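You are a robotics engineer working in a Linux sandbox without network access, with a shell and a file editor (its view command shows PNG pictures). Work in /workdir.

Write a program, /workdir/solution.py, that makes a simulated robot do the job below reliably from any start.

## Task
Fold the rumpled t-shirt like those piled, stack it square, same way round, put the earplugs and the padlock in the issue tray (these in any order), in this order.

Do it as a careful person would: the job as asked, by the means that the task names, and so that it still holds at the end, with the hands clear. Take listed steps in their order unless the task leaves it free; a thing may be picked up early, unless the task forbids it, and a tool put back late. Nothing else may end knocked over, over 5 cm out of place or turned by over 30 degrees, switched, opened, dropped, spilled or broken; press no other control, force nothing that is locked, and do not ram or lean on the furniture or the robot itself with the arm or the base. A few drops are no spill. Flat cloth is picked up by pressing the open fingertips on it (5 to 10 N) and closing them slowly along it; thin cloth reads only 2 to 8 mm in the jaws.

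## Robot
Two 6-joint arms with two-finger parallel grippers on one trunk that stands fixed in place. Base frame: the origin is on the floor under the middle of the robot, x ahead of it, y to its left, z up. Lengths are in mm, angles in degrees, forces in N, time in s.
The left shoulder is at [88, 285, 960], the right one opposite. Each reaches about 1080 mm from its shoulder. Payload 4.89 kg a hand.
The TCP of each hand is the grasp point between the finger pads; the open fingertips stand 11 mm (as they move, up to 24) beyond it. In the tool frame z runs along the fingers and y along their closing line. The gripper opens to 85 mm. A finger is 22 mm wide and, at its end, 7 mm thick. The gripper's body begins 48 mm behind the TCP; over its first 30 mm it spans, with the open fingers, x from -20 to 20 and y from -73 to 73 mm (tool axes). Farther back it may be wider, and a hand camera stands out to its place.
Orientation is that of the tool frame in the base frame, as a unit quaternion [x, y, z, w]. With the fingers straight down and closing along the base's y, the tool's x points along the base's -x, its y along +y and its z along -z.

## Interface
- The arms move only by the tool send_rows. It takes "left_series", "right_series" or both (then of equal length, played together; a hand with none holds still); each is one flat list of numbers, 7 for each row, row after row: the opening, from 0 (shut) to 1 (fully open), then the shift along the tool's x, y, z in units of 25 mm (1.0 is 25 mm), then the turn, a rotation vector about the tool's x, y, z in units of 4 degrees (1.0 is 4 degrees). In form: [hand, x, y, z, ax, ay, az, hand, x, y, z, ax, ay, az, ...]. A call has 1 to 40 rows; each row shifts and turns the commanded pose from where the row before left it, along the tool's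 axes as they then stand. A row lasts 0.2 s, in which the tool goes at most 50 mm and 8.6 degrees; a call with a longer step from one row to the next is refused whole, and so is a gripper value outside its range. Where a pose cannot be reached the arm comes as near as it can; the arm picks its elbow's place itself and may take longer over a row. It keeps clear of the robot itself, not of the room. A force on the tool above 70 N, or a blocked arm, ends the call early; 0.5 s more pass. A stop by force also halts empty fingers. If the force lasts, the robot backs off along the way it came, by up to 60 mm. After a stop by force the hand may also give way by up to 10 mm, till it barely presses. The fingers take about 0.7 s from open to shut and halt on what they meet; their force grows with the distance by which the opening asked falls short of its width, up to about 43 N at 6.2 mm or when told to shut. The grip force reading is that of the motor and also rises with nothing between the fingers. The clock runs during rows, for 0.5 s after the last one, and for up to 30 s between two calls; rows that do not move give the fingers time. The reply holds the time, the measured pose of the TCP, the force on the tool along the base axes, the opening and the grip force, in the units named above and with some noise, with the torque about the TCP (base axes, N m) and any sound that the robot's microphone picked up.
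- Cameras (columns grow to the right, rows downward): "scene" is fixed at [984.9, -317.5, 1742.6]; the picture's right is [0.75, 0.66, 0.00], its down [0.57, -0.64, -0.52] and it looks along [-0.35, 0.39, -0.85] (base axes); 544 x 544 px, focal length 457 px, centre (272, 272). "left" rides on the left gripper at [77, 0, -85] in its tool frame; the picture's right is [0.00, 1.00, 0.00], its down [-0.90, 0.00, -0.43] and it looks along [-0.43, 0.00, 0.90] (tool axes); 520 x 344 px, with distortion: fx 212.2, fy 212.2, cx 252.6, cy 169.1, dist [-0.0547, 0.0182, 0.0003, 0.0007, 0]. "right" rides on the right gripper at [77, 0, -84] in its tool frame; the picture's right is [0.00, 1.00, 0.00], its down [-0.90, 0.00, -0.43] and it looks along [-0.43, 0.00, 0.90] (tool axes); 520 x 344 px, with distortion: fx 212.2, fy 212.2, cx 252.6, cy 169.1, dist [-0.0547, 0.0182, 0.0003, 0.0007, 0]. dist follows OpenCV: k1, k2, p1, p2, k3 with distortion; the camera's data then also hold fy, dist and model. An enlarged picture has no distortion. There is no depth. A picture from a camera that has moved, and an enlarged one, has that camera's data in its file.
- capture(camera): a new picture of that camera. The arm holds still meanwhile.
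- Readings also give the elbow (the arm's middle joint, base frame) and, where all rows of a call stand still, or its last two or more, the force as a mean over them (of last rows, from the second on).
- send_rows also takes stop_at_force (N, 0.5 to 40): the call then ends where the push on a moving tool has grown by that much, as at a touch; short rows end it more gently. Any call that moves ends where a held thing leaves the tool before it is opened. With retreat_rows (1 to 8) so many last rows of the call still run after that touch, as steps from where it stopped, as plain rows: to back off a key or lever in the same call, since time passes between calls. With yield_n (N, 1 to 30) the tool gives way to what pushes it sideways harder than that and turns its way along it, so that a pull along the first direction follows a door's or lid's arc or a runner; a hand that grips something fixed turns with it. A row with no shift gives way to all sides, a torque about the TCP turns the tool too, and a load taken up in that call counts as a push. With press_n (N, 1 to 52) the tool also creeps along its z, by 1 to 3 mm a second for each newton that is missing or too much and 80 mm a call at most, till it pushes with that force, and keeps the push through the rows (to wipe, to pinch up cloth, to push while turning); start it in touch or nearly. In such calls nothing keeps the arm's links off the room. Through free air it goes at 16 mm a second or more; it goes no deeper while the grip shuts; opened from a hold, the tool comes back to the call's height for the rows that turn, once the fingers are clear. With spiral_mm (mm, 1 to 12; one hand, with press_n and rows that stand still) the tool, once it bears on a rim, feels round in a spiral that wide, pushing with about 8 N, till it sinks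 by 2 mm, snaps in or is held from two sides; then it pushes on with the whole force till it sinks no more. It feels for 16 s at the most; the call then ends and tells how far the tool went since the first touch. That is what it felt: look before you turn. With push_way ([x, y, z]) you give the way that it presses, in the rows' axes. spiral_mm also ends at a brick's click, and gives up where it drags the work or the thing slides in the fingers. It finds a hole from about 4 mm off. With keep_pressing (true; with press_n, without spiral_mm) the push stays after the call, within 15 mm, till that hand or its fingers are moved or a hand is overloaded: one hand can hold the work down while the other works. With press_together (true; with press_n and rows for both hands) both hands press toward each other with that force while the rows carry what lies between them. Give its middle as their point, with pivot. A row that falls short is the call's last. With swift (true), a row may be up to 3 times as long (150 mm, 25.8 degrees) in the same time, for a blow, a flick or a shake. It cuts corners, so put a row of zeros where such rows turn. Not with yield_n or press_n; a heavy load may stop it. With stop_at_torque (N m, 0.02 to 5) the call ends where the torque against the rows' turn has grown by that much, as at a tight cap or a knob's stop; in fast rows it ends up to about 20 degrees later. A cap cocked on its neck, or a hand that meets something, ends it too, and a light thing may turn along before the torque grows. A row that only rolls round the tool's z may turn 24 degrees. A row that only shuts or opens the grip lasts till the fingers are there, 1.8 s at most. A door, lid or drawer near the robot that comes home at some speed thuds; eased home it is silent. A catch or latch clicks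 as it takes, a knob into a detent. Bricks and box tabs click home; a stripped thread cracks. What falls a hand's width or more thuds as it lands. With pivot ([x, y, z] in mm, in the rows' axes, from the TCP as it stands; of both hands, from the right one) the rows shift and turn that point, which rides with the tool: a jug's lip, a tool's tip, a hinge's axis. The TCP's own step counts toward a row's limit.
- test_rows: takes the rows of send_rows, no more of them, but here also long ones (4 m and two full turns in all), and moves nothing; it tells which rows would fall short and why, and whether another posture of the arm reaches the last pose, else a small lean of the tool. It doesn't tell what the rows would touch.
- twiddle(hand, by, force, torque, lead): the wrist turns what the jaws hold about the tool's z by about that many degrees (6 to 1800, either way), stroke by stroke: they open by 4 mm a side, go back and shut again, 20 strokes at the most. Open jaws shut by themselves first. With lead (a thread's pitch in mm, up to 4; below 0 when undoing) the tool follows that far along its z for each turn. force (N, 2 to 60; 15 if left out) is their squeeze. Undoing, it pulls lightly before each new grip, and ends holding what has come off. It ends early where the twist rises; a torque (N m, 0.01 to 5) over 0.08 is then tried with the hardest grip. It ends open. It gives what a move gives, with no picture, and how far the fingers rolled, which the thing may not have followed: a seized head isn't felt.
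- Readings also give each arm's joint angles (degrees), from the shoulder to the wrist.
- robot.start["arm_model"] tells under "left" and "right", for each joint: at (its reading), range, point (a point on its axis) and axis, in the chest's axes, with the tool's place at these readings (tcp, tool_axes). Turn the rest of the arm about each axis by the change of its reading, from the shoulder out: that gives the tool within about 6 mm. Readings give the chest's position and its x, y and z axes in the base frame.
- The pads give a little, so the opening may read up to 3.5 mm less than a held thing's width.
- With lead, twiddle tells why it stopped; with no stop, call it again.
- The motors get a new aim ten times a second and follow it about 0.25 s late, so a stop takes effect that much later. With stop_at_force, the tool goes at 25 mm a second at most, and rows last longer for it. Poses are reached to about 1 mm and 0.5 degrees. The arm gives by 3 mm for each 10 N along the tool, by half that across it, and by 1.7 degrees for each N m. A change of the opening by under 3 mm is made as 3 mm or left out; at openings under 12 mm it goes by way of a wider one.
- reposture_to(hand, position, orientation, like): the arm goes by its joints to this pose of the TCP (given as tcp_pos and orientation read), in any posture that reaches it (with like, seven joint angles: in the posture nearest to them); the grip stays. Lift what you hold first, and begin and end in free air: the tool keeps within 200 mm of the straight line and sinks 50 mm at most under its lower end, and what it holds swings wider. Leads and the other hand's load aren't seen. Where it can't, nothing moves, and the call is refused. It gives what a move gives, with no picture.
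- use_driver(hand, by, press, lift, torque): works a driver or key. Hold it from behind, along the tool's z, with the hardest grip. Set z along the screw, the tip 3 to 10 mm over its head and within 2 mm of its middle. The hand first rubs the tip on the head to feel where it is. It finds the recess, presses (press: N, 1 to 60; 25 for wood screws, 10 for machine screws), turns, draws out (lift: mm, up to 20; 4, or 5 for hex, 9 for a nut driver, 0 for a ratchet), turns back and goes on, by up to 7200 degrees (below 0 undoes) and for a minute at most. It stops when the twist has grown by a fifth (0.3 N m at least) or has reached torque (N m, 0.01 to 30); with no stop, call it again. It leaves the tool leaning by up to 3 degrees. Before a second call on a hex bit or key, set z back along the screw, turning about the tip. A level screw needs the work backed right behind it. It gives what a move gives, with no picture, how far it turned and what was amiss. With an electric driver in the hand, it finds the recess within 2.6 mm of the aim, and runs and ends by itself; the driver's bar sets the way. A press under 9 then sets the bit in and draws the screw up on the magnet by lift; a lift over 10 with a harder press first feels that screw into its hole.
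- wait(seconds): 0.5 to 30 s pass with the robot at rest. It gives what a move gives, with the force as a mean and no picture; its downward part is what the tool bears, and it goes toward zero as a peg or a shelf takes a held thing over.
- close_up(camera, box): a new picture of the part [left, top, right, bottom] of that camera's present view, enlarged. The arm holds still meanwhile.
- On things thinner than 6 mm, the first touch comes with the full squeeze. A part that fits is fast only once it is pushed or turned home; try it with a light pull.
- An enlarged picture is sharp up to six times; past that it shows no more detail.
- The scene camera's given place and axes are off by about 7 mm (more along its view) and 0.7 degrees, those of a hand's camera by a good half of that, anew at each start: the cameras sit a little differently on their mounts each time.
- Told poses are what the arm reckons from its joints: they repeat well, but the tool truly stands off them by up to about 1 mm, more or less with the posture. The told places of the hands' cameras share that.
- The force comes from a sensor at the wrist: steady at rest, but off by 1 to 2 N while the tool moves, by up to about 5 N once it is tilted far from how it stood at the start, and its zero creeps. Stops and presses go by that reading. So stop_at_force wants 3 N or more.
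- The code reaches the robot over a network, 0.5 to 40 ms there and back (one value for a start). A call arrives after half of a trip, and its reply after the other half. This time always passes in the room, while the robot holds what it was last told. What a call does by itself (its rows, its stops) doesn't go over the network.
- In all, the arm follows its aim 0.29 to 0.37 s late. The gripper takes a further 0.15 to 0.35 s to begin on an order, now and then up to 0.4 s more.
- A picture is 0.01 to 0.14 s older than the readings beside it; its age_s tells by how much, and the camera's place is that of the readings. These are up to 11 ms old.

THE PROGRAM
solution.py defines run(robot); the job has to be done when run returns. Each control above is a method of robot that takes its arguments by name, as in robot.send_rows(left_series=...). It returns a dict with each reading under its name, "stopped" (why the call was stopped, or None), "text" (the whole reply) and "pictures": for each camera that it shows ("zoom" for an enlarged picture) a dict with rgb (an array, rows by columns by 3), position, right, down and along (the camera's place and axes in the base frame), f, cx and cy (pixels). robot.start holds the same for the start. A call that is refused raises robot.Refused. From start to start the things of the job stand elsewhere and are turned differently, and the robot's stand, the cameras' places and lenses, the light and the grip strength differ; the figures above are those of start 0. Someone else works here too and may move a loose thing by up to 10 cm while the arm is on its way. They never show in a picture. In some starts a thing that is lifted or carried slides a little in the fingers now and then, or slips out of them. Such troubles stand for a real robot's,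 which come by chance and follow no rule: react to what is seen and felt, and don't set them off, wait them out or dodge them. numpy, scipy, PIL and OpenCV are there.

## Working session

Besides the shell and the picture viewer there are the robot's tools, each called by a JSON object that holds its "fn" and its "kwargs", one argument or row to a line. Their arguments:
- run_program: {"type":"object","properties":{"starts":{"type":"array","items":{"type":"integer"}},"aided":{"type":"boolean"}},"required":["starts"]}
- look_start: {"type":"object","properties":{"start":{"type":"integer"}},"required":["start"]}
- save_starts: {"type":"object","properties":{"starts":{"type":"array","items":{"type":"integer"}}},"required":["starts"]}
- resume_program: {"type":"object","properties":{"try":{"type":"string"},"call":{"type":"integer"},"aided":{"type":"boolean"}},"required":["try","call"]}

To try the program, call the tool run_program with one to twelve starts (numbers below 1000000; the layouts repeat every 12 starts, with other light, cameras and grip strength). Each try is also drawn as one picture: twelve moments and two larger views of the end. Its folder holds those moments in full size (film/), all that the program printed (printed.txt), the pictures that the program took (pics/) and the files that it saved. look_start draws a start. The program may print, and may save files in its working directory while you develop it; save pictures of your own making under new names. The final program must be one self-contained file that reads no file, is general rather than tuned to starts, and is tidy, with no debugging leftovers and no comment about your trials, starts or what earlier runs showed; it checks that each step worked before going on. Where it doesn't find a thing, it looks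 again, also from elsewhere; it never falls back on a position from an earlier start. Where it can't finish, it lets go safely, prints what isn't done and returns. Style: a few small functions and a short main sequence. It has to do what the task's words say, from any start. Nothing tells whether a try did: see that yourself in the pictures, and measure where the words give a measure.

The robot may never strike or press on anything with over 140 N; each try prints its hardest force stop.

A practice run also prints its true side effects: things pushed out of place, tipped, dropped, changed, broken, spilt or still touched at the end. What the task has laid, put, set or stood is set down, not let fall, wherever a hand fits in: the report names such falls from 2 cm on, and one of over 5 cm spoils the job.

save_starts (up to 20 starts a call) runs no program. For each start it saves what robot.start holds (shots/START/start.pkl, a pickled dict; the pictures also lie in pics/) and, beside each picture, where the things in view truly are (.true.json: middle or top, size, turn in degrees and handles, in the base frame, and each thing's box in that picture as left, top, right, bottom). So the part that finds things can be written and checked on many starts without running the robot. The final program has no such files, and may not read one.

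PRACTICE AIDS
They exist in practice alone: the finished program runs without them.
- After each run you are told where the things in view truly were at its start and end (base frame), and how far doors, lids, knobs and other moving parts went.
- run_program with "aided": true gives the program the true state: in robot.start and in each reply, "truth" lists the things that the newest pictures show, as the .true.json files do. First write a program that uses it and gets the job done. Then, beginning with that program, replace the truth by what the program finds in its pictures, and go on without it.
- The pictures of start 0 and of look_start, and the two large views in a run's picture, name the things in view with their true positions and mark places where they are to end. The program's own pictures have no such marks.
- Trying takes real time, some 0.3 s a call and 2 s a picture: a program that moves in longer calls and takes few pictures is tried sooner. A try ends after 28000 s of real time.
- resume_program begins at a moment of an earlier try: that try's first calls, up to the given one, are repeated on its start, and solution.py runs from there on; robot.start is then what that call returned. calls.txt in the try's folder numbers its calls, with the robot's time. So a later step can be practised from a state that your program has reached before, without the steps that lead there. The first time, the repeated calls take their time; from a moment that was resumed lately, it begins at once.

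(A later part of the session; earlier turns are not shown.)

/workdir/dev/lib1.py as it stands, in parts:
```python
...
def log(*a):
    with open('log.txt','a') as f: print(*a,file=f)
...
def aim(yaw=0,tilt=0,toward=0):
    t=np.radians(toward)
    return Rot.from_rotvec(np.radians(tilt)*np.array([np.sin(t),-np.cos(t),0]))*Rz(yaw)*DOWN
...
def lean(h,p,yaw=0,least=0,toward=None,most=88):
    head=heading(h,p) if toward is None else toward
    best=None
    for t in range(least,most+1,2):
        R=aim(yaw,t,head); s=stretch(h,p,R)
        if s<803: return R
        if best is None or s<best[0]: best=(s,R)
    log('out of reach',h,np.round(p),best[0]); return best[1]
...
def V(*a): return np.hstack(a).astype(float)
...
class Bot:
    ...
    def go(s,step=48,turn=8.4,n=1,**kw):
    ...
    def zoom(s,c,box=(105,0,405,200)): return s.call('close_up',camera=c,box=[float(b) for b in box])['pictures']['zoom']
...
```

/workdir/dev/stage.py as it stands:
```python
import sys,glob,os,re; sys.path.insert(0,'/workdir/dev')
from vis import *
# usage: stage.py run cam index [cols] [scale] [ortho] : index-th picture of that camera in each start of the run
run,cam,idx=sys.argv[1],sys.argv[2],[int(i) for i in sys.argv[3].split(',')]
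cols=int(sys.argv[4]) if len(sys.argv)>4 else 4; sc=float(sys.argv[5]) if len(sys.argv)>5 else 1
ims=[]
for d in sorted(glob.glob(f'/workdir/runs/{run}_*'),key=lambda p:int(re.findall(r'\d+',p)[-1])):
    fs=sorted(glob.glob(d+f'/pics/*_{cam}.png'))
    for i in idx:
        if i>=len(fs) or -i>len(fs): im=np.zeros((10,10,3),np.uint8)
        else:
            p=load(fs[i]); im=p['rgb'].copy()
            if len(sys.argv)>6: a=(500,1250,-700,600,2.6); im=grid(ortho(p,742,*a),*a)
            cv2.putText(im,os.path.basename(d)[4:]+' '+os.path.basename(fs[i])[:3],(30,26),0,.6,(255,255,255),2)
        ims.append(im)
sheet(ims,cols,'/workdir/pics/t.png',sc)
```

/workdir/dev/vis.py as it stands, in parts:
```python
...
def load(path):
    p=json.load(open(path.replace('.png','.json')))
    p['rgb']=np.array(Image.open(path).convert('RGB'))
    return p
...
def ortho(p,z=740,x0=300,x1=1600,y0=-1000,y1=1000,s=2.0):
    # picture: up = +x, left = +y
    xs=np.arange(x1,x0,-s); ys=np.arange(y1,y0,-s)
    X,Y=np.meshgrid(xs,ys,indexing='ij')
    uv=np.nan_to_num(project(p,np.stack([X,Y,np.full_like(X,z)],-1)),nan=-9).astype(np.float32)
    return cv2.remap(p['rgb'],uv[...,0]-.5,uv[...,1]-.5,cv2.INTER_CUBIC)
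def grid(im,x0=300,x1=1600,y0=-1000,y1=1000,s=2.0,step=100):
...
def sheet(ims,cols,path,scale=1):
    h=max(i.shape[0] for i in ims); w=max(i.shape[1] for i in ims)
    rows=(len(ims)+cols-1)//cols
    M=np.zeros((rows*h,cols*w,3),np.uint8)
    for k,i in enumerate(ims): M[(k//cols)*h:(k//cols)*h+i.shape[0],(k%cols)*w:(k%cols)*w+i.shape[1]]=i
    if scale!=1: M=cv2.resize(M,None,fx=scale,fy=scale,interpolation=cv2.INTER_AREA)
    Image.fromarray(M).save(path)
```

View /workdir/pics/t1.png

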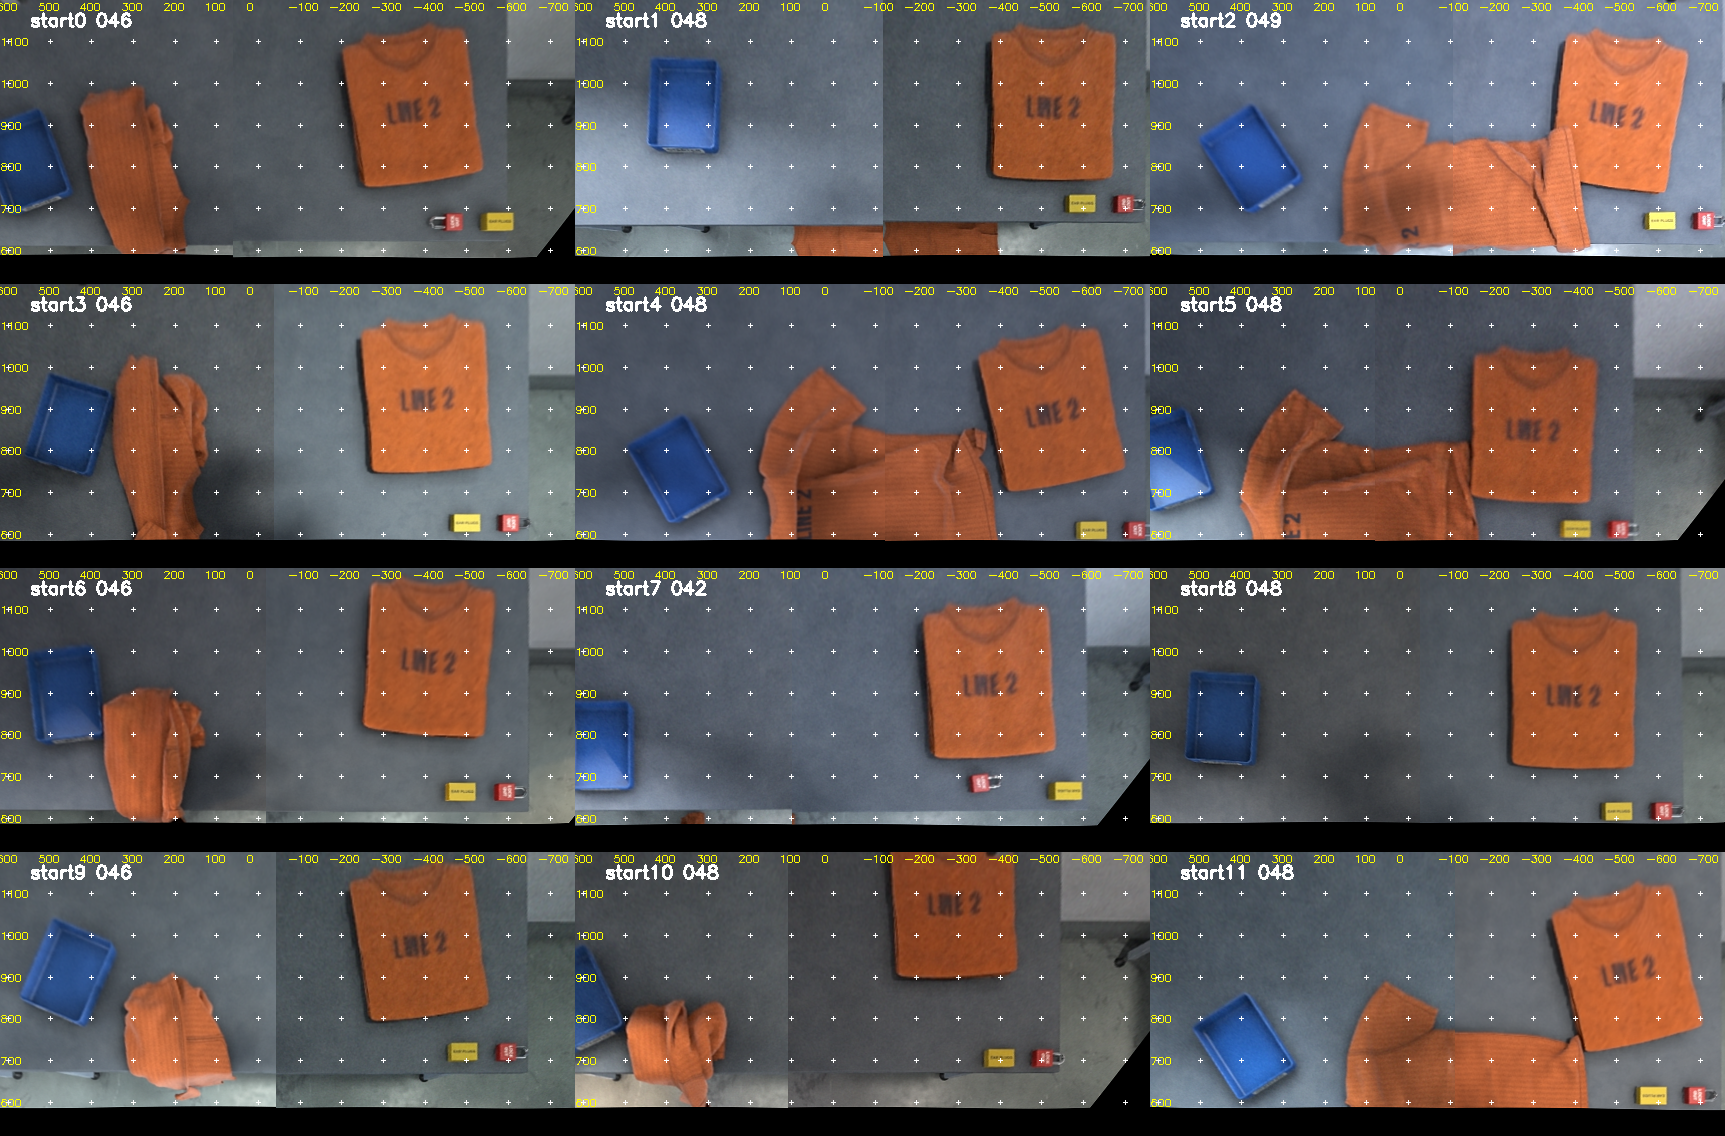

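View /workdir/pics/t2.png

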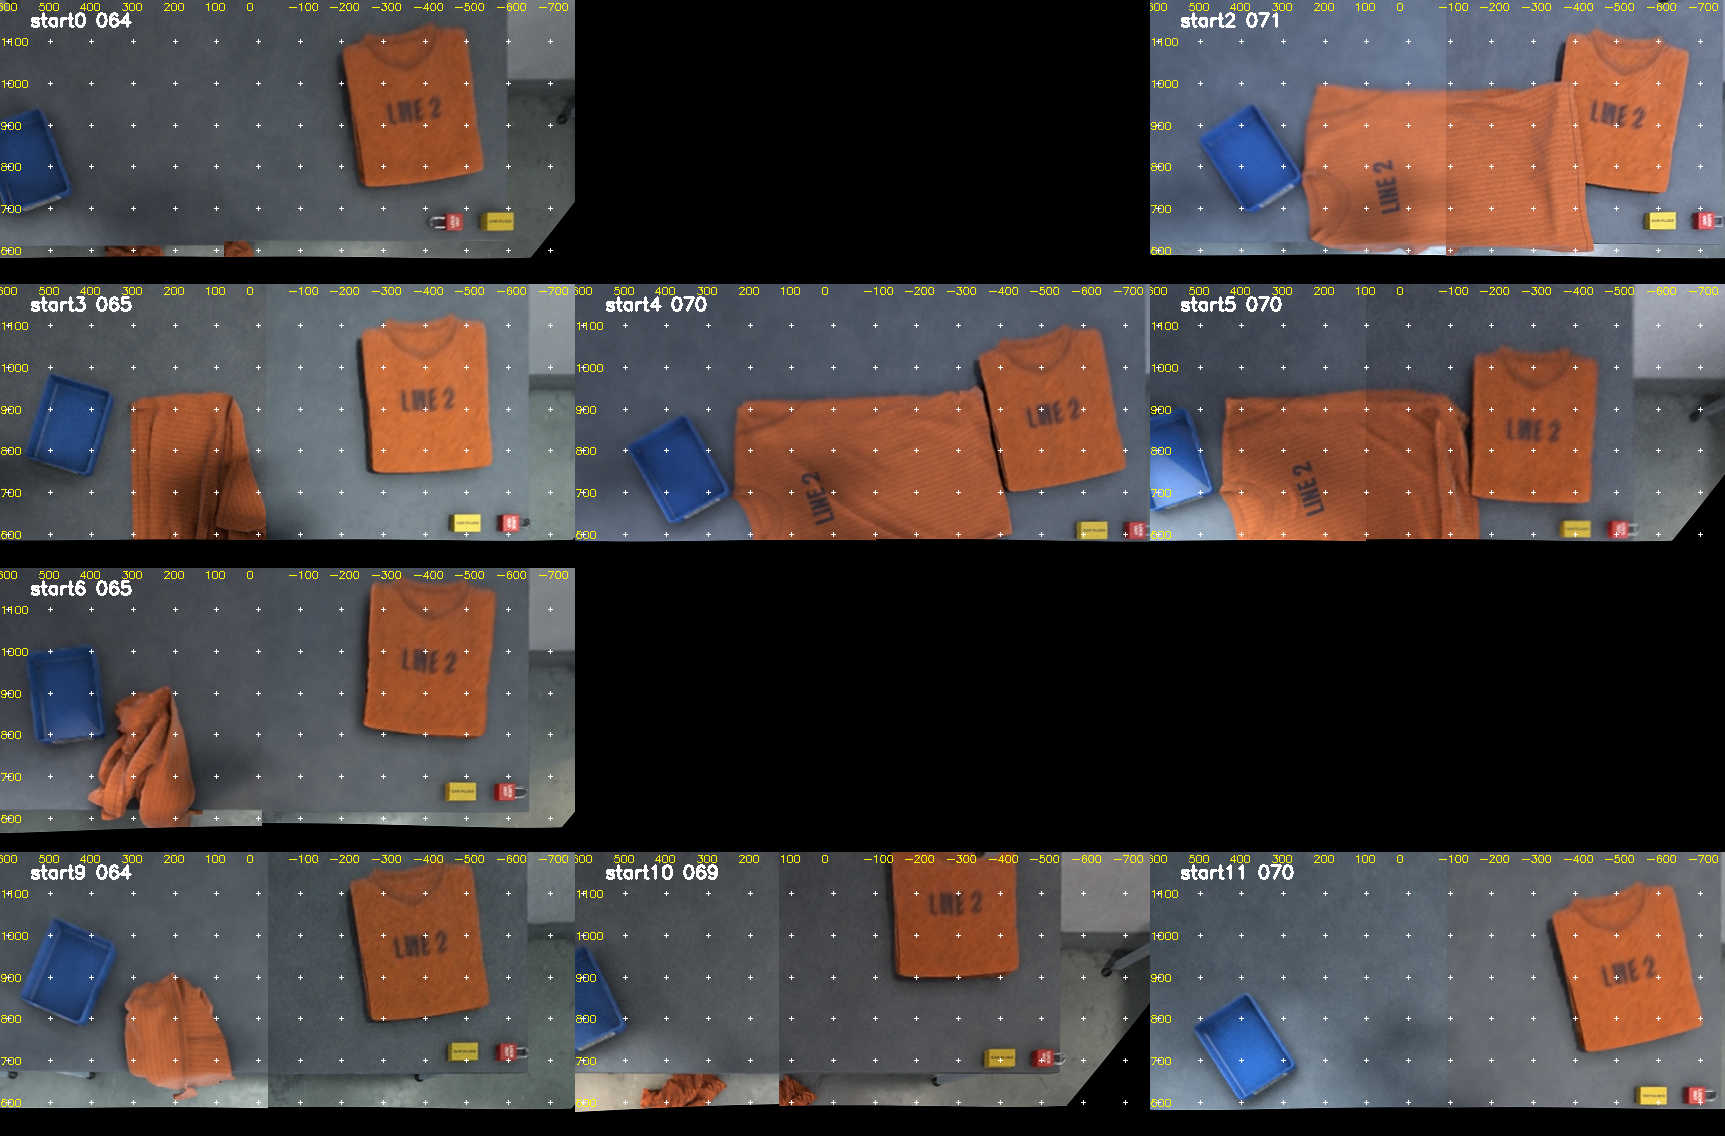

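```bash
cd /workdir; python - <<'E'
import sys; sys.path.insert(0,'dev')
from vis import *
import glob
ims=[]
for k in (6,10,11):
    fs=sorted(glob.glob(f'runs/006_start{k}/pics/*zoom.png'))
    print(fs)
    ims+=[load(fs[0])['rgb'],load(fs[-1])['rgb']]
    fs=sorted(glob.glob(f'runs/006_start{k}/pics/*scene.png'))
    ims.append(cv2.resize(load(fs[2])['rgb'][150:400,100:475],(520,347)))
sheet(ims,3,'pics/t.png')
import json
for k in range(12):
    seen={}
    for f in glob.glob(f'shots/{k}/pics/*.true.json'):
        for t in json.load(open(f)) if isinstance(json.load(open(f)),list) else json.load(open(f))['things']:
            if 'folded' in t['name']: seen[t['name']]=(t['centre'],t.get('yaw'),t.get('size'))
    print(k,seen)
E
```

```text
['runs/006_start6/pics/005_zoom.png', 'runs/006_start6/pics/008_zoom.png', 'runs/006_start6/pics/011_zoom.png', 'runs/006_start6/pics/024_zoom.png']
['runs/006_start10/pics/005_zoom.png', 'runs/006_start10/pics/008_zoom.png', 'runs/006_start10/pics/011_zoom.png', 'runs/006_start10/pics/024_zoom.png']
['runs/006_start11/pics/005_zoom.png', 'runs/006_start11/pics/008_zoom.png', 'runs/006_start11/pics/011_zoom.png', 'runs/006_start11/pics/028_zoom.png']
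0 {}
1 {'folded orange t-shirt': ([944.0, -511.0, 769.0], -90.0, [286.0, 372.0, 20.0])}
2 {}
3 {'folded orange t-shirt': ([941.0, -395.0, 749.0], -89.0, [286.0, 372.0, 20.0])}
4 {'folded orange t-shirt': ([897.0, -508.0, 769.0], -79.0, [286.0, 372.0, 20.0])}
5 {'folded orange t-shirt': ([877.0, -305.0, 749.0], -95.0, [286.0, 372.0, 20.0])}
6 {}
7 {}
8 {}
9 {}
10 {}
11 {'folded orange t-shirt': ([916.0, -507.0, 769.0], -77.0, [286.0, 372.0, 20.0])}
```

View /workdir/pics/t.png

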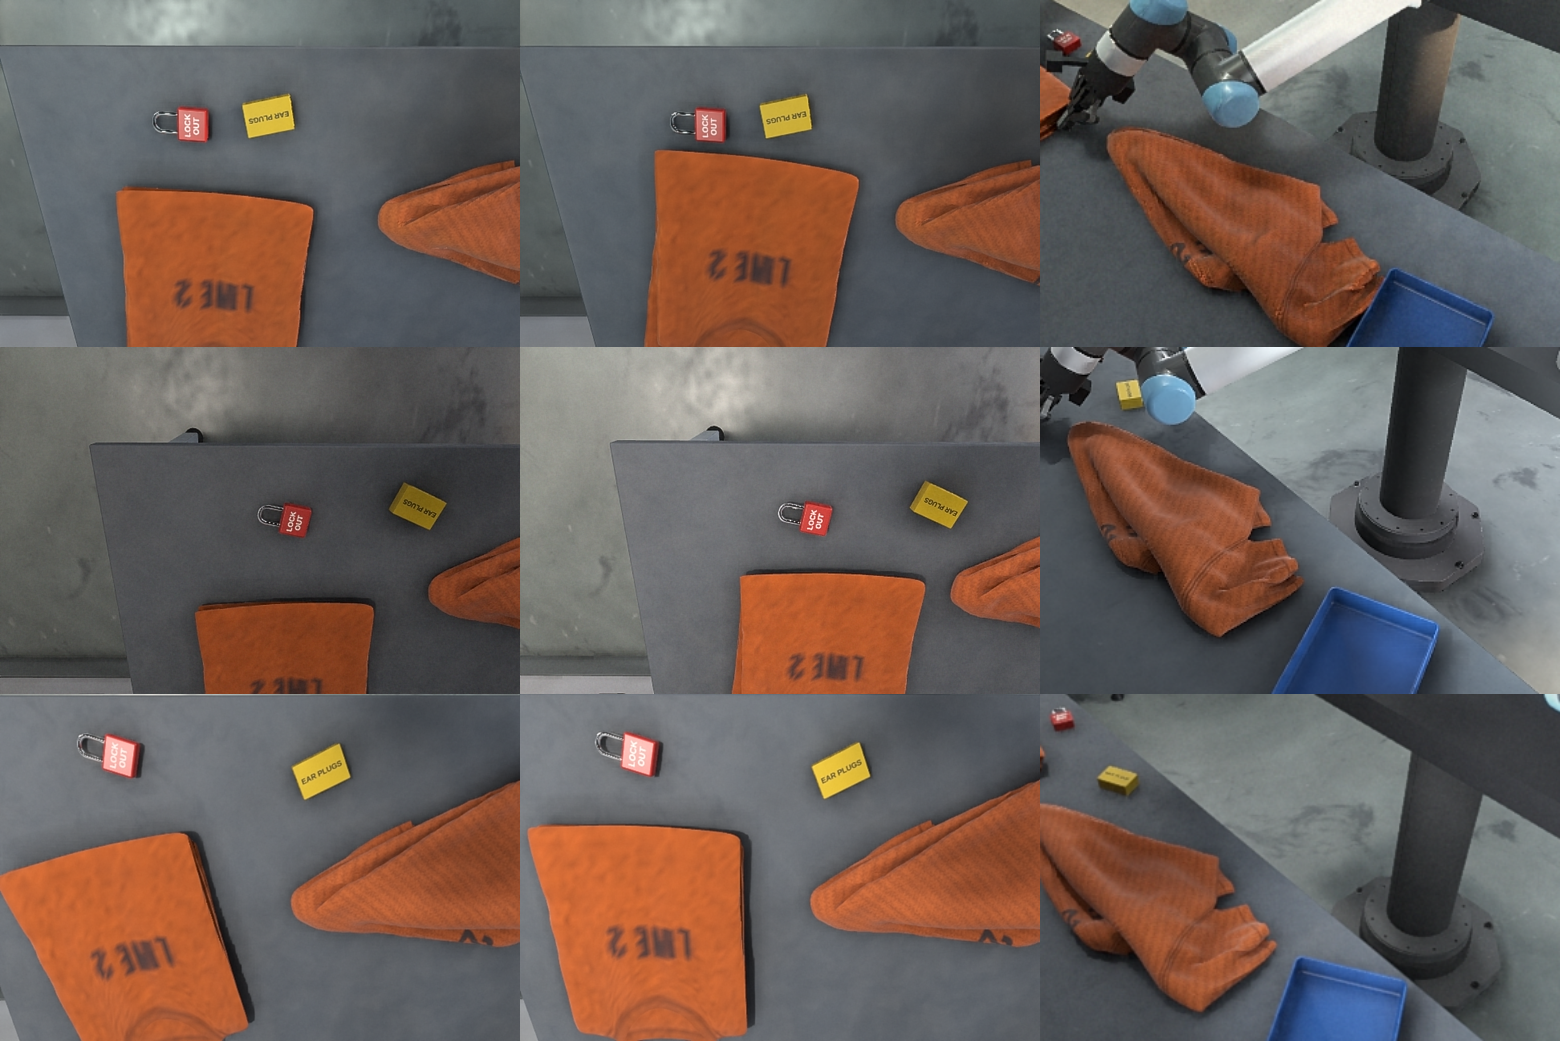

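```bash
cd /workdir; cat > dev/e4.py <<'E'
def test(b,poses,full=False):
    args={}
    for h,ws in poses.items():
        p0,R0=b.p[h],b.R[h]; rows=[]
        for p,R in ws:
            rows+=[.5,*(R0.inv().apply(p-p0)/25),*((R0.inv()*R).as_rotvec(degrees=True)/4)]; p0,R0=p,R
        args[h+'_series']=[float(v) for v in rows]
    try: rep=b.r.test_rows(**args)
    except Exception as e: return 'REFUSED '+str(e)
    if full: log({k:v for k,v in rep.items() if k!='pictures'})
    return rep['text']
def main(b):
    b.go(left=([620,300,1000],aim(0)),right=([860,-300,1000],aim(0)))
    first=True
    for xe,y in ((570,-127),(575,78),(668,-124),(660,58)):
        for name,(yl,tl,dl),(yr,tr,dr) in [
            ('0/0',(0,0,0),(0,0,0)),('0/180',(0,0,0),(180,0,0)),('0/-180',(0,0,0),(-179,0,0)),('0t15/0',(0,15,0),(0,0,0)),('0t30/0',(0,30,0),(0,0,0)),('0t30/180',(0,30,0),(179,0,0)),
            ('-20t25/20',(-20,25,-20),(20,0,20)),('-45t25/45t10',(-45,25,-45),(45,10,45)),('-45t25/45t25',(-45,25,-45),(45,25,45)),('-90t20/90t20',(-90,20,-90),(90,20,90))]:
            A,B=V(xe+57,y,765),V(xe+293,y,765)
            RL=lean('left',A,yl,tl,dl); RR=lean('right',B,yr,tr,dr)
            RL0=aim(yl/2); RR0=aim(yr/2)
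            t=test(b,{'left':[(V(620,300,1000),RL0),(A+[0,150,100],RL),(A,RL)],'right':[(V(860,-300,1000),RR0),(B+[0,-150,100],RR),(B,RR)]},first); first=False
            log(xe,y,name,'tiltR',round(np.degrees(np.arccos(-RR.apply([0,0,1])[2]))),t[:260].replace('\n',' | '))
E
cat dev/lib1.py dev/e4.py > solution.py
```

```text
(no output)
```

{"fn": "run_program", "kwargs": {
  "starts": [0],
  "aided": true
}}

```text
start 0: the program ran to its end; ended at 3 s after 8 calls; force stops 0; side effects: none; picture: runs/007_start0/film.png
truly, at the start (base frame, mm): rumpled orange t-shirt middle [859.0, 139.0, 759.0], its own corners (two of the hem, then the upper outer ends) [[758.0, 264.0, 743.0], [861.0, 79.0, 755.0], [821.0, 199.0, 741.0], [827.0, 369.0, 741.0]], the middle of its top edge [894.0, 227.0, 742.0], 26% lying open; earplugs middle [666.0, -253.0, 751.0], turned -71.0 degrees; issue tray top [812.0, 546.0, 744.0], turned -70.0 degrees; padlock middle [685.0, -85.0, 750.0], turned 17.0 degrees; issue tray middle [812.0, 546.0, 757.0], turned -70.0 degrees
truly, at the end (base frame, mm): rumpled orange t-shirt middle [859.0, 139.0, 759.0], its own corners (two of the hem, then the upper outer ends) [[758.0, 264.0, 743.0], [861.0, 79.0, 755.0], [821.0, 199.0, 741.0], [827.0, 369.0, 741.0]], the middle of its top edge [894.0, 227.0, 742.0], 26% lying open; earplugs middle [666.0, -253.0, 751.0], turned -71.0 degrees; issue tray top [812.0, 546.0, 744.0], turned -70.0 degrees; padlock middle [685.0, -85.0, 750.0], turned 17.0 degrees; folded orange t-shirt middle [934.0, -356.0, 769.0], turned -81.0 degrees; folded orange t-shirt middle [950.0, -352.0, 749.0], turned -84.0 degrees; issue tray middle [812.0, 546.0, 757.0], turned -70.0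 degrees
solution.py:166: RuntimeWarning: invalid value encountered in arccos
  log(xe,y,name,'tiltR',round(np.degrees(np.arccos(-RR.apply([0,0,1])[2]))),t[:260].replace('\n',' | '))
error
```

```bash
cd /workdir; cat runs/007*/log.txt | cut -c1-330
```

```text
{'stopped': None, 'text': 'every row is in reach', 'every row is in reach': '', 'truth': [{'name': 'rumpled orange t-shirt', 'centre': [859.0, 139.0, 759.0], 'corners': [[944.0, 380.0, 748.0], [797.0, 382.0, 749.0], [842.0, -127.0, 754.0], [895.0, -108.0, 762.0]], 'top_z': 804.0, 'own_corners': [[758.0, 264.0, 743.0], [861.0, 79
570 -127 0/0 tiltR 0 every row is in reach
570 -127 0/180 tiltR 0 right hand would fall short: row 2 (row 2: joint 6 at its end (1 is at the shoulder); short by 4.0 mm and 4.0 degrees; another posture of the arm reaches the last pose)
570 -127 0/-180 tiltR 0 right hand would fall short: row 2, 3 (row 2: joint 6 at its end (1 is at the shoulder); short by 6.0 mm and 4.0 degrees; another posture of the arm reaches the last pose)
570 -127 0t15/0 tiltR 0 every row is in reach
570 -127 0t30/0 tiltR 0 every row is in reach
570 -127 0t30/180 tiltR 0 right hand would fall short: row 2 (row 2: joint 6 at its end (1 is at the shoulder); short by 4.0 mm and 3.0 degrees; another posture of the arm reaches the last pose)
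Traceback (most recent call last):
  File "solution.py", line 141, in run
    try: main(b)
         ~~~~^^^
  File "solution.py", line 166, in main
    log(xe,y,name,'tiltR',round(np.degrees(np.arccos(-RR.apply([0,0,1])[2]))),t[:260].replace('\n',' | '))
                          ~~~~~^^^^^^^^^^^^^^^^^^^^^^^^^^^^^^^^^^^^^^^^^^^^^^
ValueError: cannot convert float NaN to integer

#1 end t=3.0 wall=9 | l [620, 300, 1000] F [0, 0, 0] w 85.2 g 0.0 | r [860, -299, 1002] F [0, 0, 0] w 85.2 g 0.2
```

```bash
cd /workdir; python - <<'E'
import pickle
s=pickle.load(open('shots/0/start.pkl','rb'))
for h in ('left','right'): print(h,[j['range'] for j in s['arm_model'][h]['joints']] if 'joints' in s['arm_model'][h] else s['arm_model'][h])
E
sed -i "s/np.arccos(-RR.apply(\[0,0,1\])\[2\])/np.arccos(min(1,-RR.apply([0,0,1])[2]))/; s/('0\/180',(0,0,0),(180,0,0)),('0\/-180',(0,0,0),(-179,0,0)),/('close',(0,-20,0),(0,20,0)),/" dev/e4.py; cat dev/lib1.py dev/e4.py > solution.py
```

```text
left {'at': [-11.87, 11.28, 0.0, 98.49, 109.78, 89.99, -11.86], 'range': [[-170.0, 170.0], [-95.0, 112.0], [0.0, 0.0], [2.0, 164.0], [-66.0, 273.0], [-170.0, 170.0], [-175.0, 175.0]], 'point': [[60.0, 420.0, 0.0], [88.4, 284.9, 0.0], [88.4, 284.9, 0.0], [142.8, 430.2, 416.8], [503.8, 506.1, 284.2], [529.9, 381.8, 284.2], [627.8, 402.4, 184.2]], 'axis': [[0.0, 0.0, -1.0], [-0.2056, 0.9786, 0.0], [0.0, 0.0, 0.0], [-0.2056, 0.9786, 0.0], [0.2056, -0.9786, 0.0], [0.9786, 0.2056, 0.0002], [-0.0002, 0.0001, 1.0]], 'slides': [False, False, False, False, False, False, False], 'tcp': [627.8, 402.4, 42.2], 'tool_axes': [[-1.0, -0.0001, -0.0002], [-0.0001, 1.0, -0.0001], [0.0002, -0.0001, -1.0]]}
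right {'at': [17.28, 9.35, 0.0, 94.14, 103.53, 89.99, 17.3], 'range': [[-170.0, 170.0], [-95.0, 112.0], [0.0, 0.0], [2.0, 164.0], [-66.0, 273.0], [-170.0, 170.0], [-175.0, 175.0]], 'point': [[60.0, -420.0, 0.0], [19.0, -288.2, 0.0], [19.0, -288.2, 0.0], [123.8, -392.8, 419.4], [487.8, -279.6, 327.9], [450.1, -158.3, 327.9], [545.6, -128.5, 228.0]], 'axis': [[0.0, 0.0, 1.0], [-0.2971, 0.9548, 0.0], [0.0, 0.0, 0.0], [-0.2971, 0.9548, 0.0], [0.2971, -0.9548, 0.0], [-0.9548, -0.2971, -0.0008], [0.0007, 0.0004, -1.0]], 'slides': [False, False, False, False, False, False, False], 'tcp': [545.7, -128.5, 85.9], 'tool_axes': [[-1.0, 0.0002, -0.0007], [0.0002, 1.0, 0.0004], [0.0007, 0.0004, -1.0]]}
```

{"fn": "run_program", "kwargs": {
  "starts": [0],
  "aided": false
}}

```text
start 0: the program ran to its end; ended at 3 s after 37 calls; force stops 0; side effects: none; picture: runs/008_start0/film.png
truly, at the start (base frame, mm): rumpled orange t-shirt middle [859.0, 139.0, 759.0], its own corners (two of the hem, then the upper outer ends) [[758.0, 264.0, 743.0], [861.0, 79.0, 755.0], [821.0, 199.0, 741.0], [827.0, 369.0, 741.0]], the middle of its top edge [894.0, 227.0, 742.0], 26% lying open; earplugs middle [666.0, -253.0, 751.0], turned -71.0 degrees; issue tray top [812.0, 546.0, 744.0], turned -70.0 degrees; padlock middle [685.0, -85.0, 750.0], turned 17.0 degrees; issue tray middle [812.0, 546.0, 757.0], turned -70.0 degrees
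truly, at the end (base frame, mm): rumpled orange t-shirt middle [859.0, 139.0, 759.0], its own corners (two of the hem, then the upper outer ends) [[758.0, 264.0, 743.0], [861.0, 79.0, 755.0], [821.0, 199.0, 741.0], [827.0, 369.0, 741.0]], the middle of its top edge [894.0, 227.0, 742.0], 26% lying open; earplugs middle [666.0, -253.0, 751.0], turned -71.0 degrees; issue tray top [812.0, 546.0, 744.0], turned -70.0 degrees; padlock middle [685.0, -85.0, 750.0], turned 17.0 degrees; folded orange t-shirt middle [934.0, -356.0, 769.0], turned -81.0 degrees; folded orange t-shirt middle [950.0, -352.0, 749.0], turned -84.0 degrees; issue tray middle [812.0, 546.0, 757.0], turned -70.0 degrees
```

```bash
cd /workdir; cat runs/008*/log.txt | cut -c1-250 | tail -n +2
```

```text
570 -127 0/0 tiltR 0 every row is in reach
570 -127 close tiltR 20 left hand would fall short: row 3 (row 3: the arm would meet the other arm; short by 45.0 mm and 0.0 degrees; another posture of the arm reaches the last pose) | right hand would fall short: row 3 (row 3: the arm would meet th
570 -127 0t15/0 tiltR 0 every row is in reach
570 -127 0t30/0 tiltR 0 every row is in reach
570 -127 0t30/180 tiltR 0 right hand would fall short: row 2 (row 2: joint 6 at its end (1 is at the shoulder); short by 4.0 mm and 3.0 degrees; another posture of the arm reaches the last pose)
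570 -127 -20t25/20 tiltR 0 every row is in reach
570 -127 -45t25/45t10 tiltR 10 every row is in reach
570 -127 -45t25/45t25 tiltR 25 every row is in reach
570 -127 -90t20/90t20 tiltR 20 every row is in reach
575 78 0/0 tiltR 12 every row is in reach
575 78 close tiltR 20 left hand would fall short: row 3 (row 3: the arm would meet the other arm; short by 39.0 mm and 0.0 degrees; another posture of the arm reaches the last pose) | right hand would fall short: row 3 (row 3: the arm would meet the 
575 78 0t15/0 tiltR 12 every row is in reach
575 78 0t30/0 tiltR 12 every row is in reach
575 78 0t30/180 tiltR 12 every row is in reach
575 78 -20t25/20 tiltR 10 every row is in reach
575 78 -45t25/45t10 tiltR 10 every row is in reach
575 78 -45t25/45t25 tiltR 25 every row is in reach
575 78 -90t20/90t20 tiltR 20 every row is in reach
668 -124 0/0 tiltR 10 every row is in reach
668 -124 close tiltR 20 left hand would fall short: row 3 (row 3: the arm would meet the other arm; short by 44.0 mm and 0.0 degrees; another posture of the arm reaches the last pose) | right hand would fall short: row 3 (row 3: the arm would meet th
668 -124 0t15/0 tiltR 10 every row is in reach
668 -124 0t30/0 tiltR 10 every row is in reach
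668 -124 0t30/180 tiltR 10 right hand would fall short: row 2 (row 2: joint 6 at its end (1 is at the shoulder); short by 4.0 mm and 3.0 degrees; another posture of the arm reaches the last pose)
668 -124 -20t25/20 tiltR 10 every row is in reach
668 -124 -45t25/45t10 tiltR 10 every row is in reach
668 -124 -45t25/45t25 tiltR 25 every row is in reach
668 -124 -90t20/90t20 tiltR 40 every row is in reach
660 58 0/0 tiltR 34 left hand would fall short: row 3 (row 3: the arm would meet the other arm; short by 31.0 mm and 0.0 degrees; another posture of the arm reaches the last pose) | right hand would fall short: row 3 (row 3: the arm would meet the ot
660 58 close tiltR 34 left hand would fall short: row 3 (row 3: the arm would meet the other arm; short by 51.0 mm and 0.0 degrees; another posture of the arm reaches the last pose) | right hand would fall short: row 3 (row 3: the arm would meet the 
660 58 0t15/0 tiltR 34 left hand would fall short: row 3 (row 3: the arm would meet the other arm; short by 13.0 mm and 0.0 degrees; another posture of the arm reaches the last pose) | right hand would fall short: row 3 (row 3: the arm would meet the
660 58 0t30/0 tiltR 34 right hand would fall short: row 3 (row 3: the arm would meet the other arm; short by 11.0 mm and 0.0 degrees; another posture of the arm reaches the last pose)
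660 58 0t30/180 tiltR 34 right hand would fall short: row 3 (row 3: the arm would meet the other arm; short by 11.0 mm and 0.0 degrees; another posture of the arm reaches the last pose)
660 58 -20t25/20 tiltR 28 every row is in reach
660 58 -45t25/45t10 tiltR 30 every row is in reach
660 58 -45t25/45t25 tiltR 29 every row is in reach
out of reach right [953.  58. 765.] 831.7713333820083
660 58 -90t20/90t20 tiltR 60 right hand would fall short: row 3 (row 3: joint 3 at its end (1 is at the shoulder); short by 41.0 mm and 0.0 degrees; no clear posture reaches the last pose from here)
#1 end t=2.2 wall=19 | l [619, 300, 1000] F [0, 0, 0] w 85.2 g 0.0 | r [860, -300, 1001] F [0, 0, 0] w 85.2 g 0.2
```

```bash
cd /workdir; for k in 1 7 10 8 2; do echo "== $k"; grep -v "^{" runs/005_start$k/log.txt | grep -v item | sed 's/wall=[0-9]* //; s/corners.*//' | cut -c1-200 | awk '/spread/{print; exit} {print}' | grep -v "stopped: stopped in row . (.* hand): the force"; done
```

```text
== 1
layout 1 style 1 var 0
#19 touch t=30.8 | l [967, 184, 769] F [1, 0, 2] w 46.8 g 0.2 | r [620, -150, 1100] F [1, 0, 0] w 82.7 g 0.1
#20 shut t=36.4 | l [967, 184, 768] F [0, 0, 7] w 4.7 g 12.7 | r [620, -150, 1101] F [1, 0, 0] w 82.7 g 0.0
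#21 lifted t=39.0 | l [1018, 234, 997] F [1, 0, -1] w 4.7 g 11.7 | r [620, -150, 1100] F [0, 0, 0] w 82.7 g 0.1
     own [[760, 147, 742], [883, -23, 756], [835, 87, 741], [1038, 293, 888]] neck [972, 208, 778] open 0.26 top 996.0 
#25 touch t=43.5 | l [1018, 234, 996] F [1, -1, -2] w 4.7 g 11.9 | r [778, 131, 765] F [0, 0, 2] w 37.8 g 0.1
#26 shut t=45.1 | l [1018, 234, 997] F [1, -1, -2] w 4.7 g 11.8 | r [778, 131, 766] F [-1, -1, 6] w 2.3 g 43.0
#29 hang t=51.9 | l [800, 165, 1370] F [1, -8, -2] w 3.9 g 42.7 | r [800, -383, 1368] F [2, 4, 1] w 2.7 g 42.6
     own [[800, -382, 1337], [826, -386, 903], [812, 133, 812], [818, 184, 1274]] neck [869, 190, 1152] open 0.09 top 1385.0 
#31 far t=54.2 | l [1030, 165, 1331] F [1, -6, -1] w 3.9 g 43.2 | r [1029, -384, 1329] F [2, 1, 2] w 2.3 g 42.6
     own [[1040, -381, 1299], [1097, -389, 873], [1102, 131, 787], [1075, 177, 1249]] neck [1144, 187, 1138] open 0.13 top 1362.0 
#33 laid t=60.8 | l [470, 46, 821] F [1, -6, 0] w 3.9 g 42.3 | r [471, -506, 818] F [1, 4, 1] w 2.7 g 42.9
     own [[458, -506, 789], [914, -406, 786], [947, 83, 746], [466, 49, 711]] neck [618, 105, 726] open 0.75 top 822.0 
    spread own [[851, -525, 2], [534, -513, 2], [387, -15, 1], [973, -58, 1]] neck [720, 117, 2] open 0.8 top 32.0 
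== 7
layout 7 style 1 var 2
#14 touch t=23.7 | l [847, 338, 765] F [0, 0, 3] w 46.4 g 0.0 | r [621, -151, 1100] F [0, 0, 0] w 83.2 g 0.1
#15 shut t=25.9 | l [846, 338, 768] F [-2, 0, 7] w 4.4 g 43.1 | r [621, -151, 1100] F [0, 0, 0] w 83.2 g 0.1
#16 lifted t=28.1 | l [895, 388, 997] F [0, 0, 0] w 4.4 g 42.7 | r [621, -151, 1100] F [0, 0, 0] w 83.2 g 0.1
     own [[656, 253, 742], [815, 116, 757], [742, 211, 741], [886, 449, 895]] neck [833, 362, 800] open 0.26 top 1004.0 
#20 touch t=32.7 | l [895, 388, 997] F [0, 0, 0] w 4.4 g 43.0 | r [678, 242, 765] F [0, 0, 2] w 38.4 g 0.2
#21 shut t=34.4 | l [895, 388, 997] F [0, 0, -1] w 4.4 g 42.4 | r [678, 242, 766] F [-1, -1, 7] w 2.4 g 42.7
#24 hang t=40.8 | l [800, 386, 1371] F [0, -12, 1] w 4.4 g 43.0 | r [802, -161, 1366] F [0, 10, -2] w 3.2 g 42.8
     own [[802, -159, 1333], [832, -152, 903], [866, 356, 829], [823, 405, 1279]] neck [778, 406, 1170] open 0.1 top 1392.0 
out of reach right [ 880. -113. 1565.] 803.0883976678999
#26 far t=43.1 | l [878, 386, 1335] F [-1, -12, 7] w 4.4 g 42.8 | r [883, -109, 1558] F [-1, 10, -8] w 2.4 g 42.6
     own [[899, -92, 1536], [865, -131, 1109], [915, 160, 846], [898, 379, 1245]] neck [857, 363, 1140] open 0.1 top 1575.0 
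  short: {'left': array([380., 390., 820.]), 'right': array([ 380., -165.,  820.])} ['time: 50.0', "left hand out of reach, approached as far as the arm can: row 31 (row 31: the arm would meet the rob
#28 laid t=50.0 | l [420, 387, 881] F [0, -8, 0] w 4.0 g 42.1 | r [407, -163, 858] F [0, 7, 0] w 2.4 g 42.9
     own [[393, -154, 829], [414, -61, 397], [660, 116, 748], [430, 402, 781]] neck [503, 403, 707] open 0.29 top 893.0 
    spread own [[301, 16, 2], [499, 25, 2], [577, 406, 1], [394, 549, 1]] neck [538, 485, 2] open 0.36 top 75.0 
== 10
layout 10 style 1 var 3
#19 touch t=28.6 | l [922, 402, 765] F [0, -1, 3] w 47.2 g 0.1 | r [619, -150, 1100] F [0, 0, 0] w 83.2 g 0.0
#20 shut t=32.0 | l [923, 402, 768] F [-1, -1, 6] w 4.9 g 26.0 | r [619, -150, 1100] F [0, 0, 0] w 83.2 g 0.0
#21 lifted t=34.3 | l [973, 454, 996] F [0, -1, 0] w 4.3 g 25.7 | r [619, -150, 1100] F [0, 0, 0] w 83.2 g 0.1
     own [[724, 332, 742], [878, 189, 757], [809, 287, 741], [968, 515, 888]] neck [918, 434, 801] open 0.26 top 1002.0 
#25 touch t=39.1 | l [973, 453, 996] F [-1, -1, 0] w 4.3 g 26.1 | r [745, 319, 773] F [0, -1, 2] w 38.9 g 0.0
#26 shut t=40.5 | l [973, 453, 996] F [-1, -1, 0] w 4.3 g 25.2 | r [745, 319, 771] F [0, -1, 1] w 0.0 g 20.8
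#29 hang t=46.3 | l [800, 400, 1370] F [0, -1, 2] w 4.3 g 25.9 | r [800, -158, 1367] F [0, -1, 0] w 0.0 g 21.5
     own [[877, 431, 811], [746, 355, 741], [826, 392, 814], [877, 437, 1297]] neck [880, 397, 1170] open 0.08 top 1389.0 
out of reach right [ 920. -122. 1520.] 803.460682604387
#31 far t=49.2 | l [920, 400, 1330] F [-1, -2, 1] w 4.3 g 26.1 | r [920, -125, 1518] F [1, -3, 0] w 0.0 g 21.3
     own [[998, 442, 772], [750, 360, 741], [946, 358, 773], [993, 439, 1257]] neck [1000, 398, 1129] open 0.11 top 1350.0 
  short: {'left': array([370., 300., 820.]), 'right': array([ 370., -255.,  820.])} ['time: 57.1', "left hand out of reach, approached as far as the arm can: row 32 (row 32: the arm would meet the rob
#33 laid t=57.1 | l [398, 300, 864] F [-1, 0, 1] w 4.3 g 25.7 | r [394, -255, 858] F [0, -1, 1] w 0.0 g 21.1
     own [[866, 361, 750], [712, 342, 741], [843, 347, 759], [469, 342, 812]] neck [543, 302, 756] open 0.22 top 875.0 
    spread own [[823, 361, 783], [704, 341, 741], [809, 355, 782], [594, 370, 352]] neck [580, 328, 553] open 0.14 top 800.0 
== 8
layout 8 style 2 var 2
#19 touch t=30.1 | l [805, 275, 765] F [0, 1, 2] w 47.2 g 0.4 | r [620, -150, 1100] F [0, 0, -1] w 82.8 g 0.0
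#20 shut t=38.3 | l [805, 275, 769] F [-1, 0, 3] w 6.8 g 5.4 | r [620, -150, 1100] F [0, 0, 0] w 82.8 g 0.1
#21 lifted t=40.6 | l [853, 326, 1000] F [0, 0, -1] w 4.4 g 38.0 | r [620, -150, 1100] F [0, 0, -1] w 82.8 g 0.0
     own [[603, 213, 742], [749, 63, 758], [685, 164, 741], [851, 388, 898]] neck [788, 304, 805] open 0.26 top 1006.0 
#25 touch t=45.3 | l [853, 326, 1000] F [0, 0, 0] w 4.4 g 37.6 | r [623, 199, 765] F [1, 0, 1] w 38.0 g 0.2
#26 shut t=48.6 | l [853, 326, 1000] F [0, 0, -1] w 4.4 g 37.4 | r [623, 198, 767] F [1, -1, 0] w 2.4 g 37.8
#29 hang t=54.8 | l [800, 257, 1371] F [2, -10, 1] w 4.4 g 37.4 | r [798, -292, 1370] F [-1, 8, -1] w 2.8 g 38.0
     own [[799, -291, 1338], [834, -284, 905], [873, 204, 836], [832, 268, 1273]] neck [797, 261, 1169] open 0.1 top 1391.0 
#31 far t=57.2 | l [909, 256, 1334] F [2, -11, 7] w 4.4 g 38.1 | r [909, -239, 1562] F [-2, 9, -6] w 2.4 g 38.2
     own [[927, -229, 1538], [960, -289, 1115], [962, 31, 853], [925, 242, 1239]] neck [896, 214, 1143] open 0.11 top 1581.0 
#33 laid t=64.5 | l [411, 257, 821] F [2, -7, 0] w 4.4 g 38.3 | r [411, -294, 820] F [0, 6, -1] w 2.4 g 38.0
     own [[397, -289, 791], [744, -275, 781], [867, 91, 741], [423, 265, 711]] neck [561, 268, 739] open 0.61 top 829.0 
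    spread own [[616, -34, 2], [497, -193, 2], [319, 89, 6], [592, 345, 1]] neck [515, 297, 34] open 0.34 top 83.0 
== 2
layout 2 style 2 var 0
#19 touch t=31.5 | l [945, 169, 767] F [0, -1, 2] w 47.2 g 0.3 | r [619, -150, 1100] F [0, 0, 0] w 84.8 g 0.0
#20 shut t=35.9 | l [944, 169, 770] F [-1, 0, 3] w 4.3 g 35.9 | r [619, -150, 1100] F [0, 0, 0] w 84.8 g 0.1
  short: {'left': array([ 995.,  219., 1000.])} ['time: 37.3', 'left hand out of reach, approached as far as the arm can: row 4 (row 4: joint 3 at its end (1 is at the shoulder); short by 31.0 mm and 
#21 lifted t=37.3 | l [950, 170, 858] F [0, 0, 0] w 4.3 g 35.7 | r [619, -150, 1100] F [0, 0, 0] w 84.8 g 0.2
     own [[755, 147, 743], [808, -59, 755], [800, 68, 741], [924, 228, 757]] neck [881, 80, 742] open 0.24 top 863.0 
  short: {'right': array([771., 128., 780.])} ['time: 39.8', 'right hand out of reach, approached as far as the arm can: row 9 (row 9: the arm would meet the other arm; short by 12.0 mm and 0.0 degree
  stopped: stopped in row 19 (right hand): the force on the tool changed by as much as was asked; the commanded
#25 touch t=44.1 | l [950, 170, 858] F [-1, 0, -1] w 4.3 g 34.9 | r [770, 126, 768] F [0, 0, 2] w 38.3 g 0.4
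#26 shut t=52.6 | l [950, 170, 858] F [-1, 0, 0] w 4.3 g 35.0 | r [770, 126, 770] F [0, -1, 1] w 2.6 g 43.0
  short: {'right': array([770., 126., 870.])} ['time: 53.5', 'right hand out of reach, approached as far as the arm can: row 1 (row 1: the arm would meet the other arm; short by 4.0 mm and 0.0 degrees
#29 hang t=58.6 | l [800, 179, 1370] F [-1, -8, -1] w 4.3 g 35.0 | r [800, -372, 1371] F [0, 7, 0] w 3.3 g 42.5
     own [[812, -369, 1343], [826, -350, 894], [854, 166, 836], [811, 197, 1276]] neck [766, 156, 1175] open 0.09 top 1387.0 
#31 far t=61.0 | l [1030, 178, 1330] F [-3, -6, -1] w 4.3 g 34.5 | r [1030, -373, 1331] F [0, 6, 0] w 3.3 g 42.9
     own [[1050, -368, 1308], [1088, -352, 862], [1145, 171, 816], [1071, 185, 1248]] neck [1030, 154, 1145] open 0.14 top 1364.0 
#33 laid t=67.5 | l [470, 59, 821] F [0, -7, 0] w 4.3 g 34.5 | r [470, -494, 821] F [0, 6, 0] w 3.3 g 42.6
     own [[470, -493, 791], [903, -357, 781], [951, 103, 744], [480, 65, 711]] neck [585, 102, 725] open 0.7 top 828.0 
    spread own [[607, -460, 533], [882, -371, 781], [925, 110, 745], [594, 8, 359]] neck [619, 121, 683] open 0.47 top 790.0 
```

```bash
cd /workdir; python dev/stage.py 005 right 2 4 0.8; cp pics/t.png pics/t1.png; python dev/stage.py 005 scene 3 6 0.55; cp pics/t.png pics/t2.png
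```

```text
(no output)
```

View /workdir/pics/t2.png

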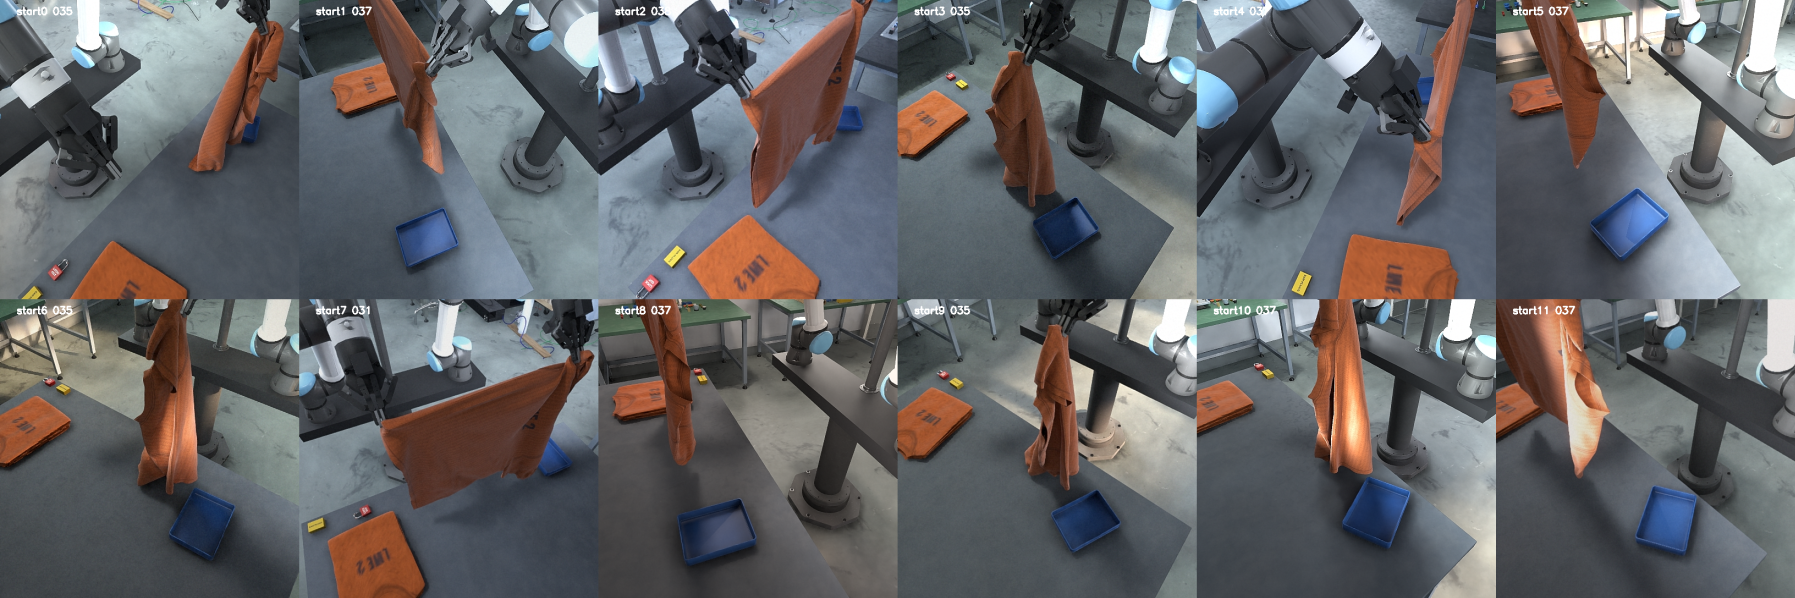

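```bash
cd /workdir; python - <<'E'
import sys; sys.path.insert(0,'dev')
from vis import *
a=(450,1700,-900,950,4.2); ims=[]
for k in (3,4,10,1,5,9):
    p=load(f'shots/{k}/pics/000_scene.png'); im=grid(ortho(p,740,*a),*a,step=200); cv2.putText(im,str(k),(40,40),0,1,(255,255,255),2); ims.append(im)
sheet(ims,3,'pics/t.png')
E
```

```text
(no output)
```

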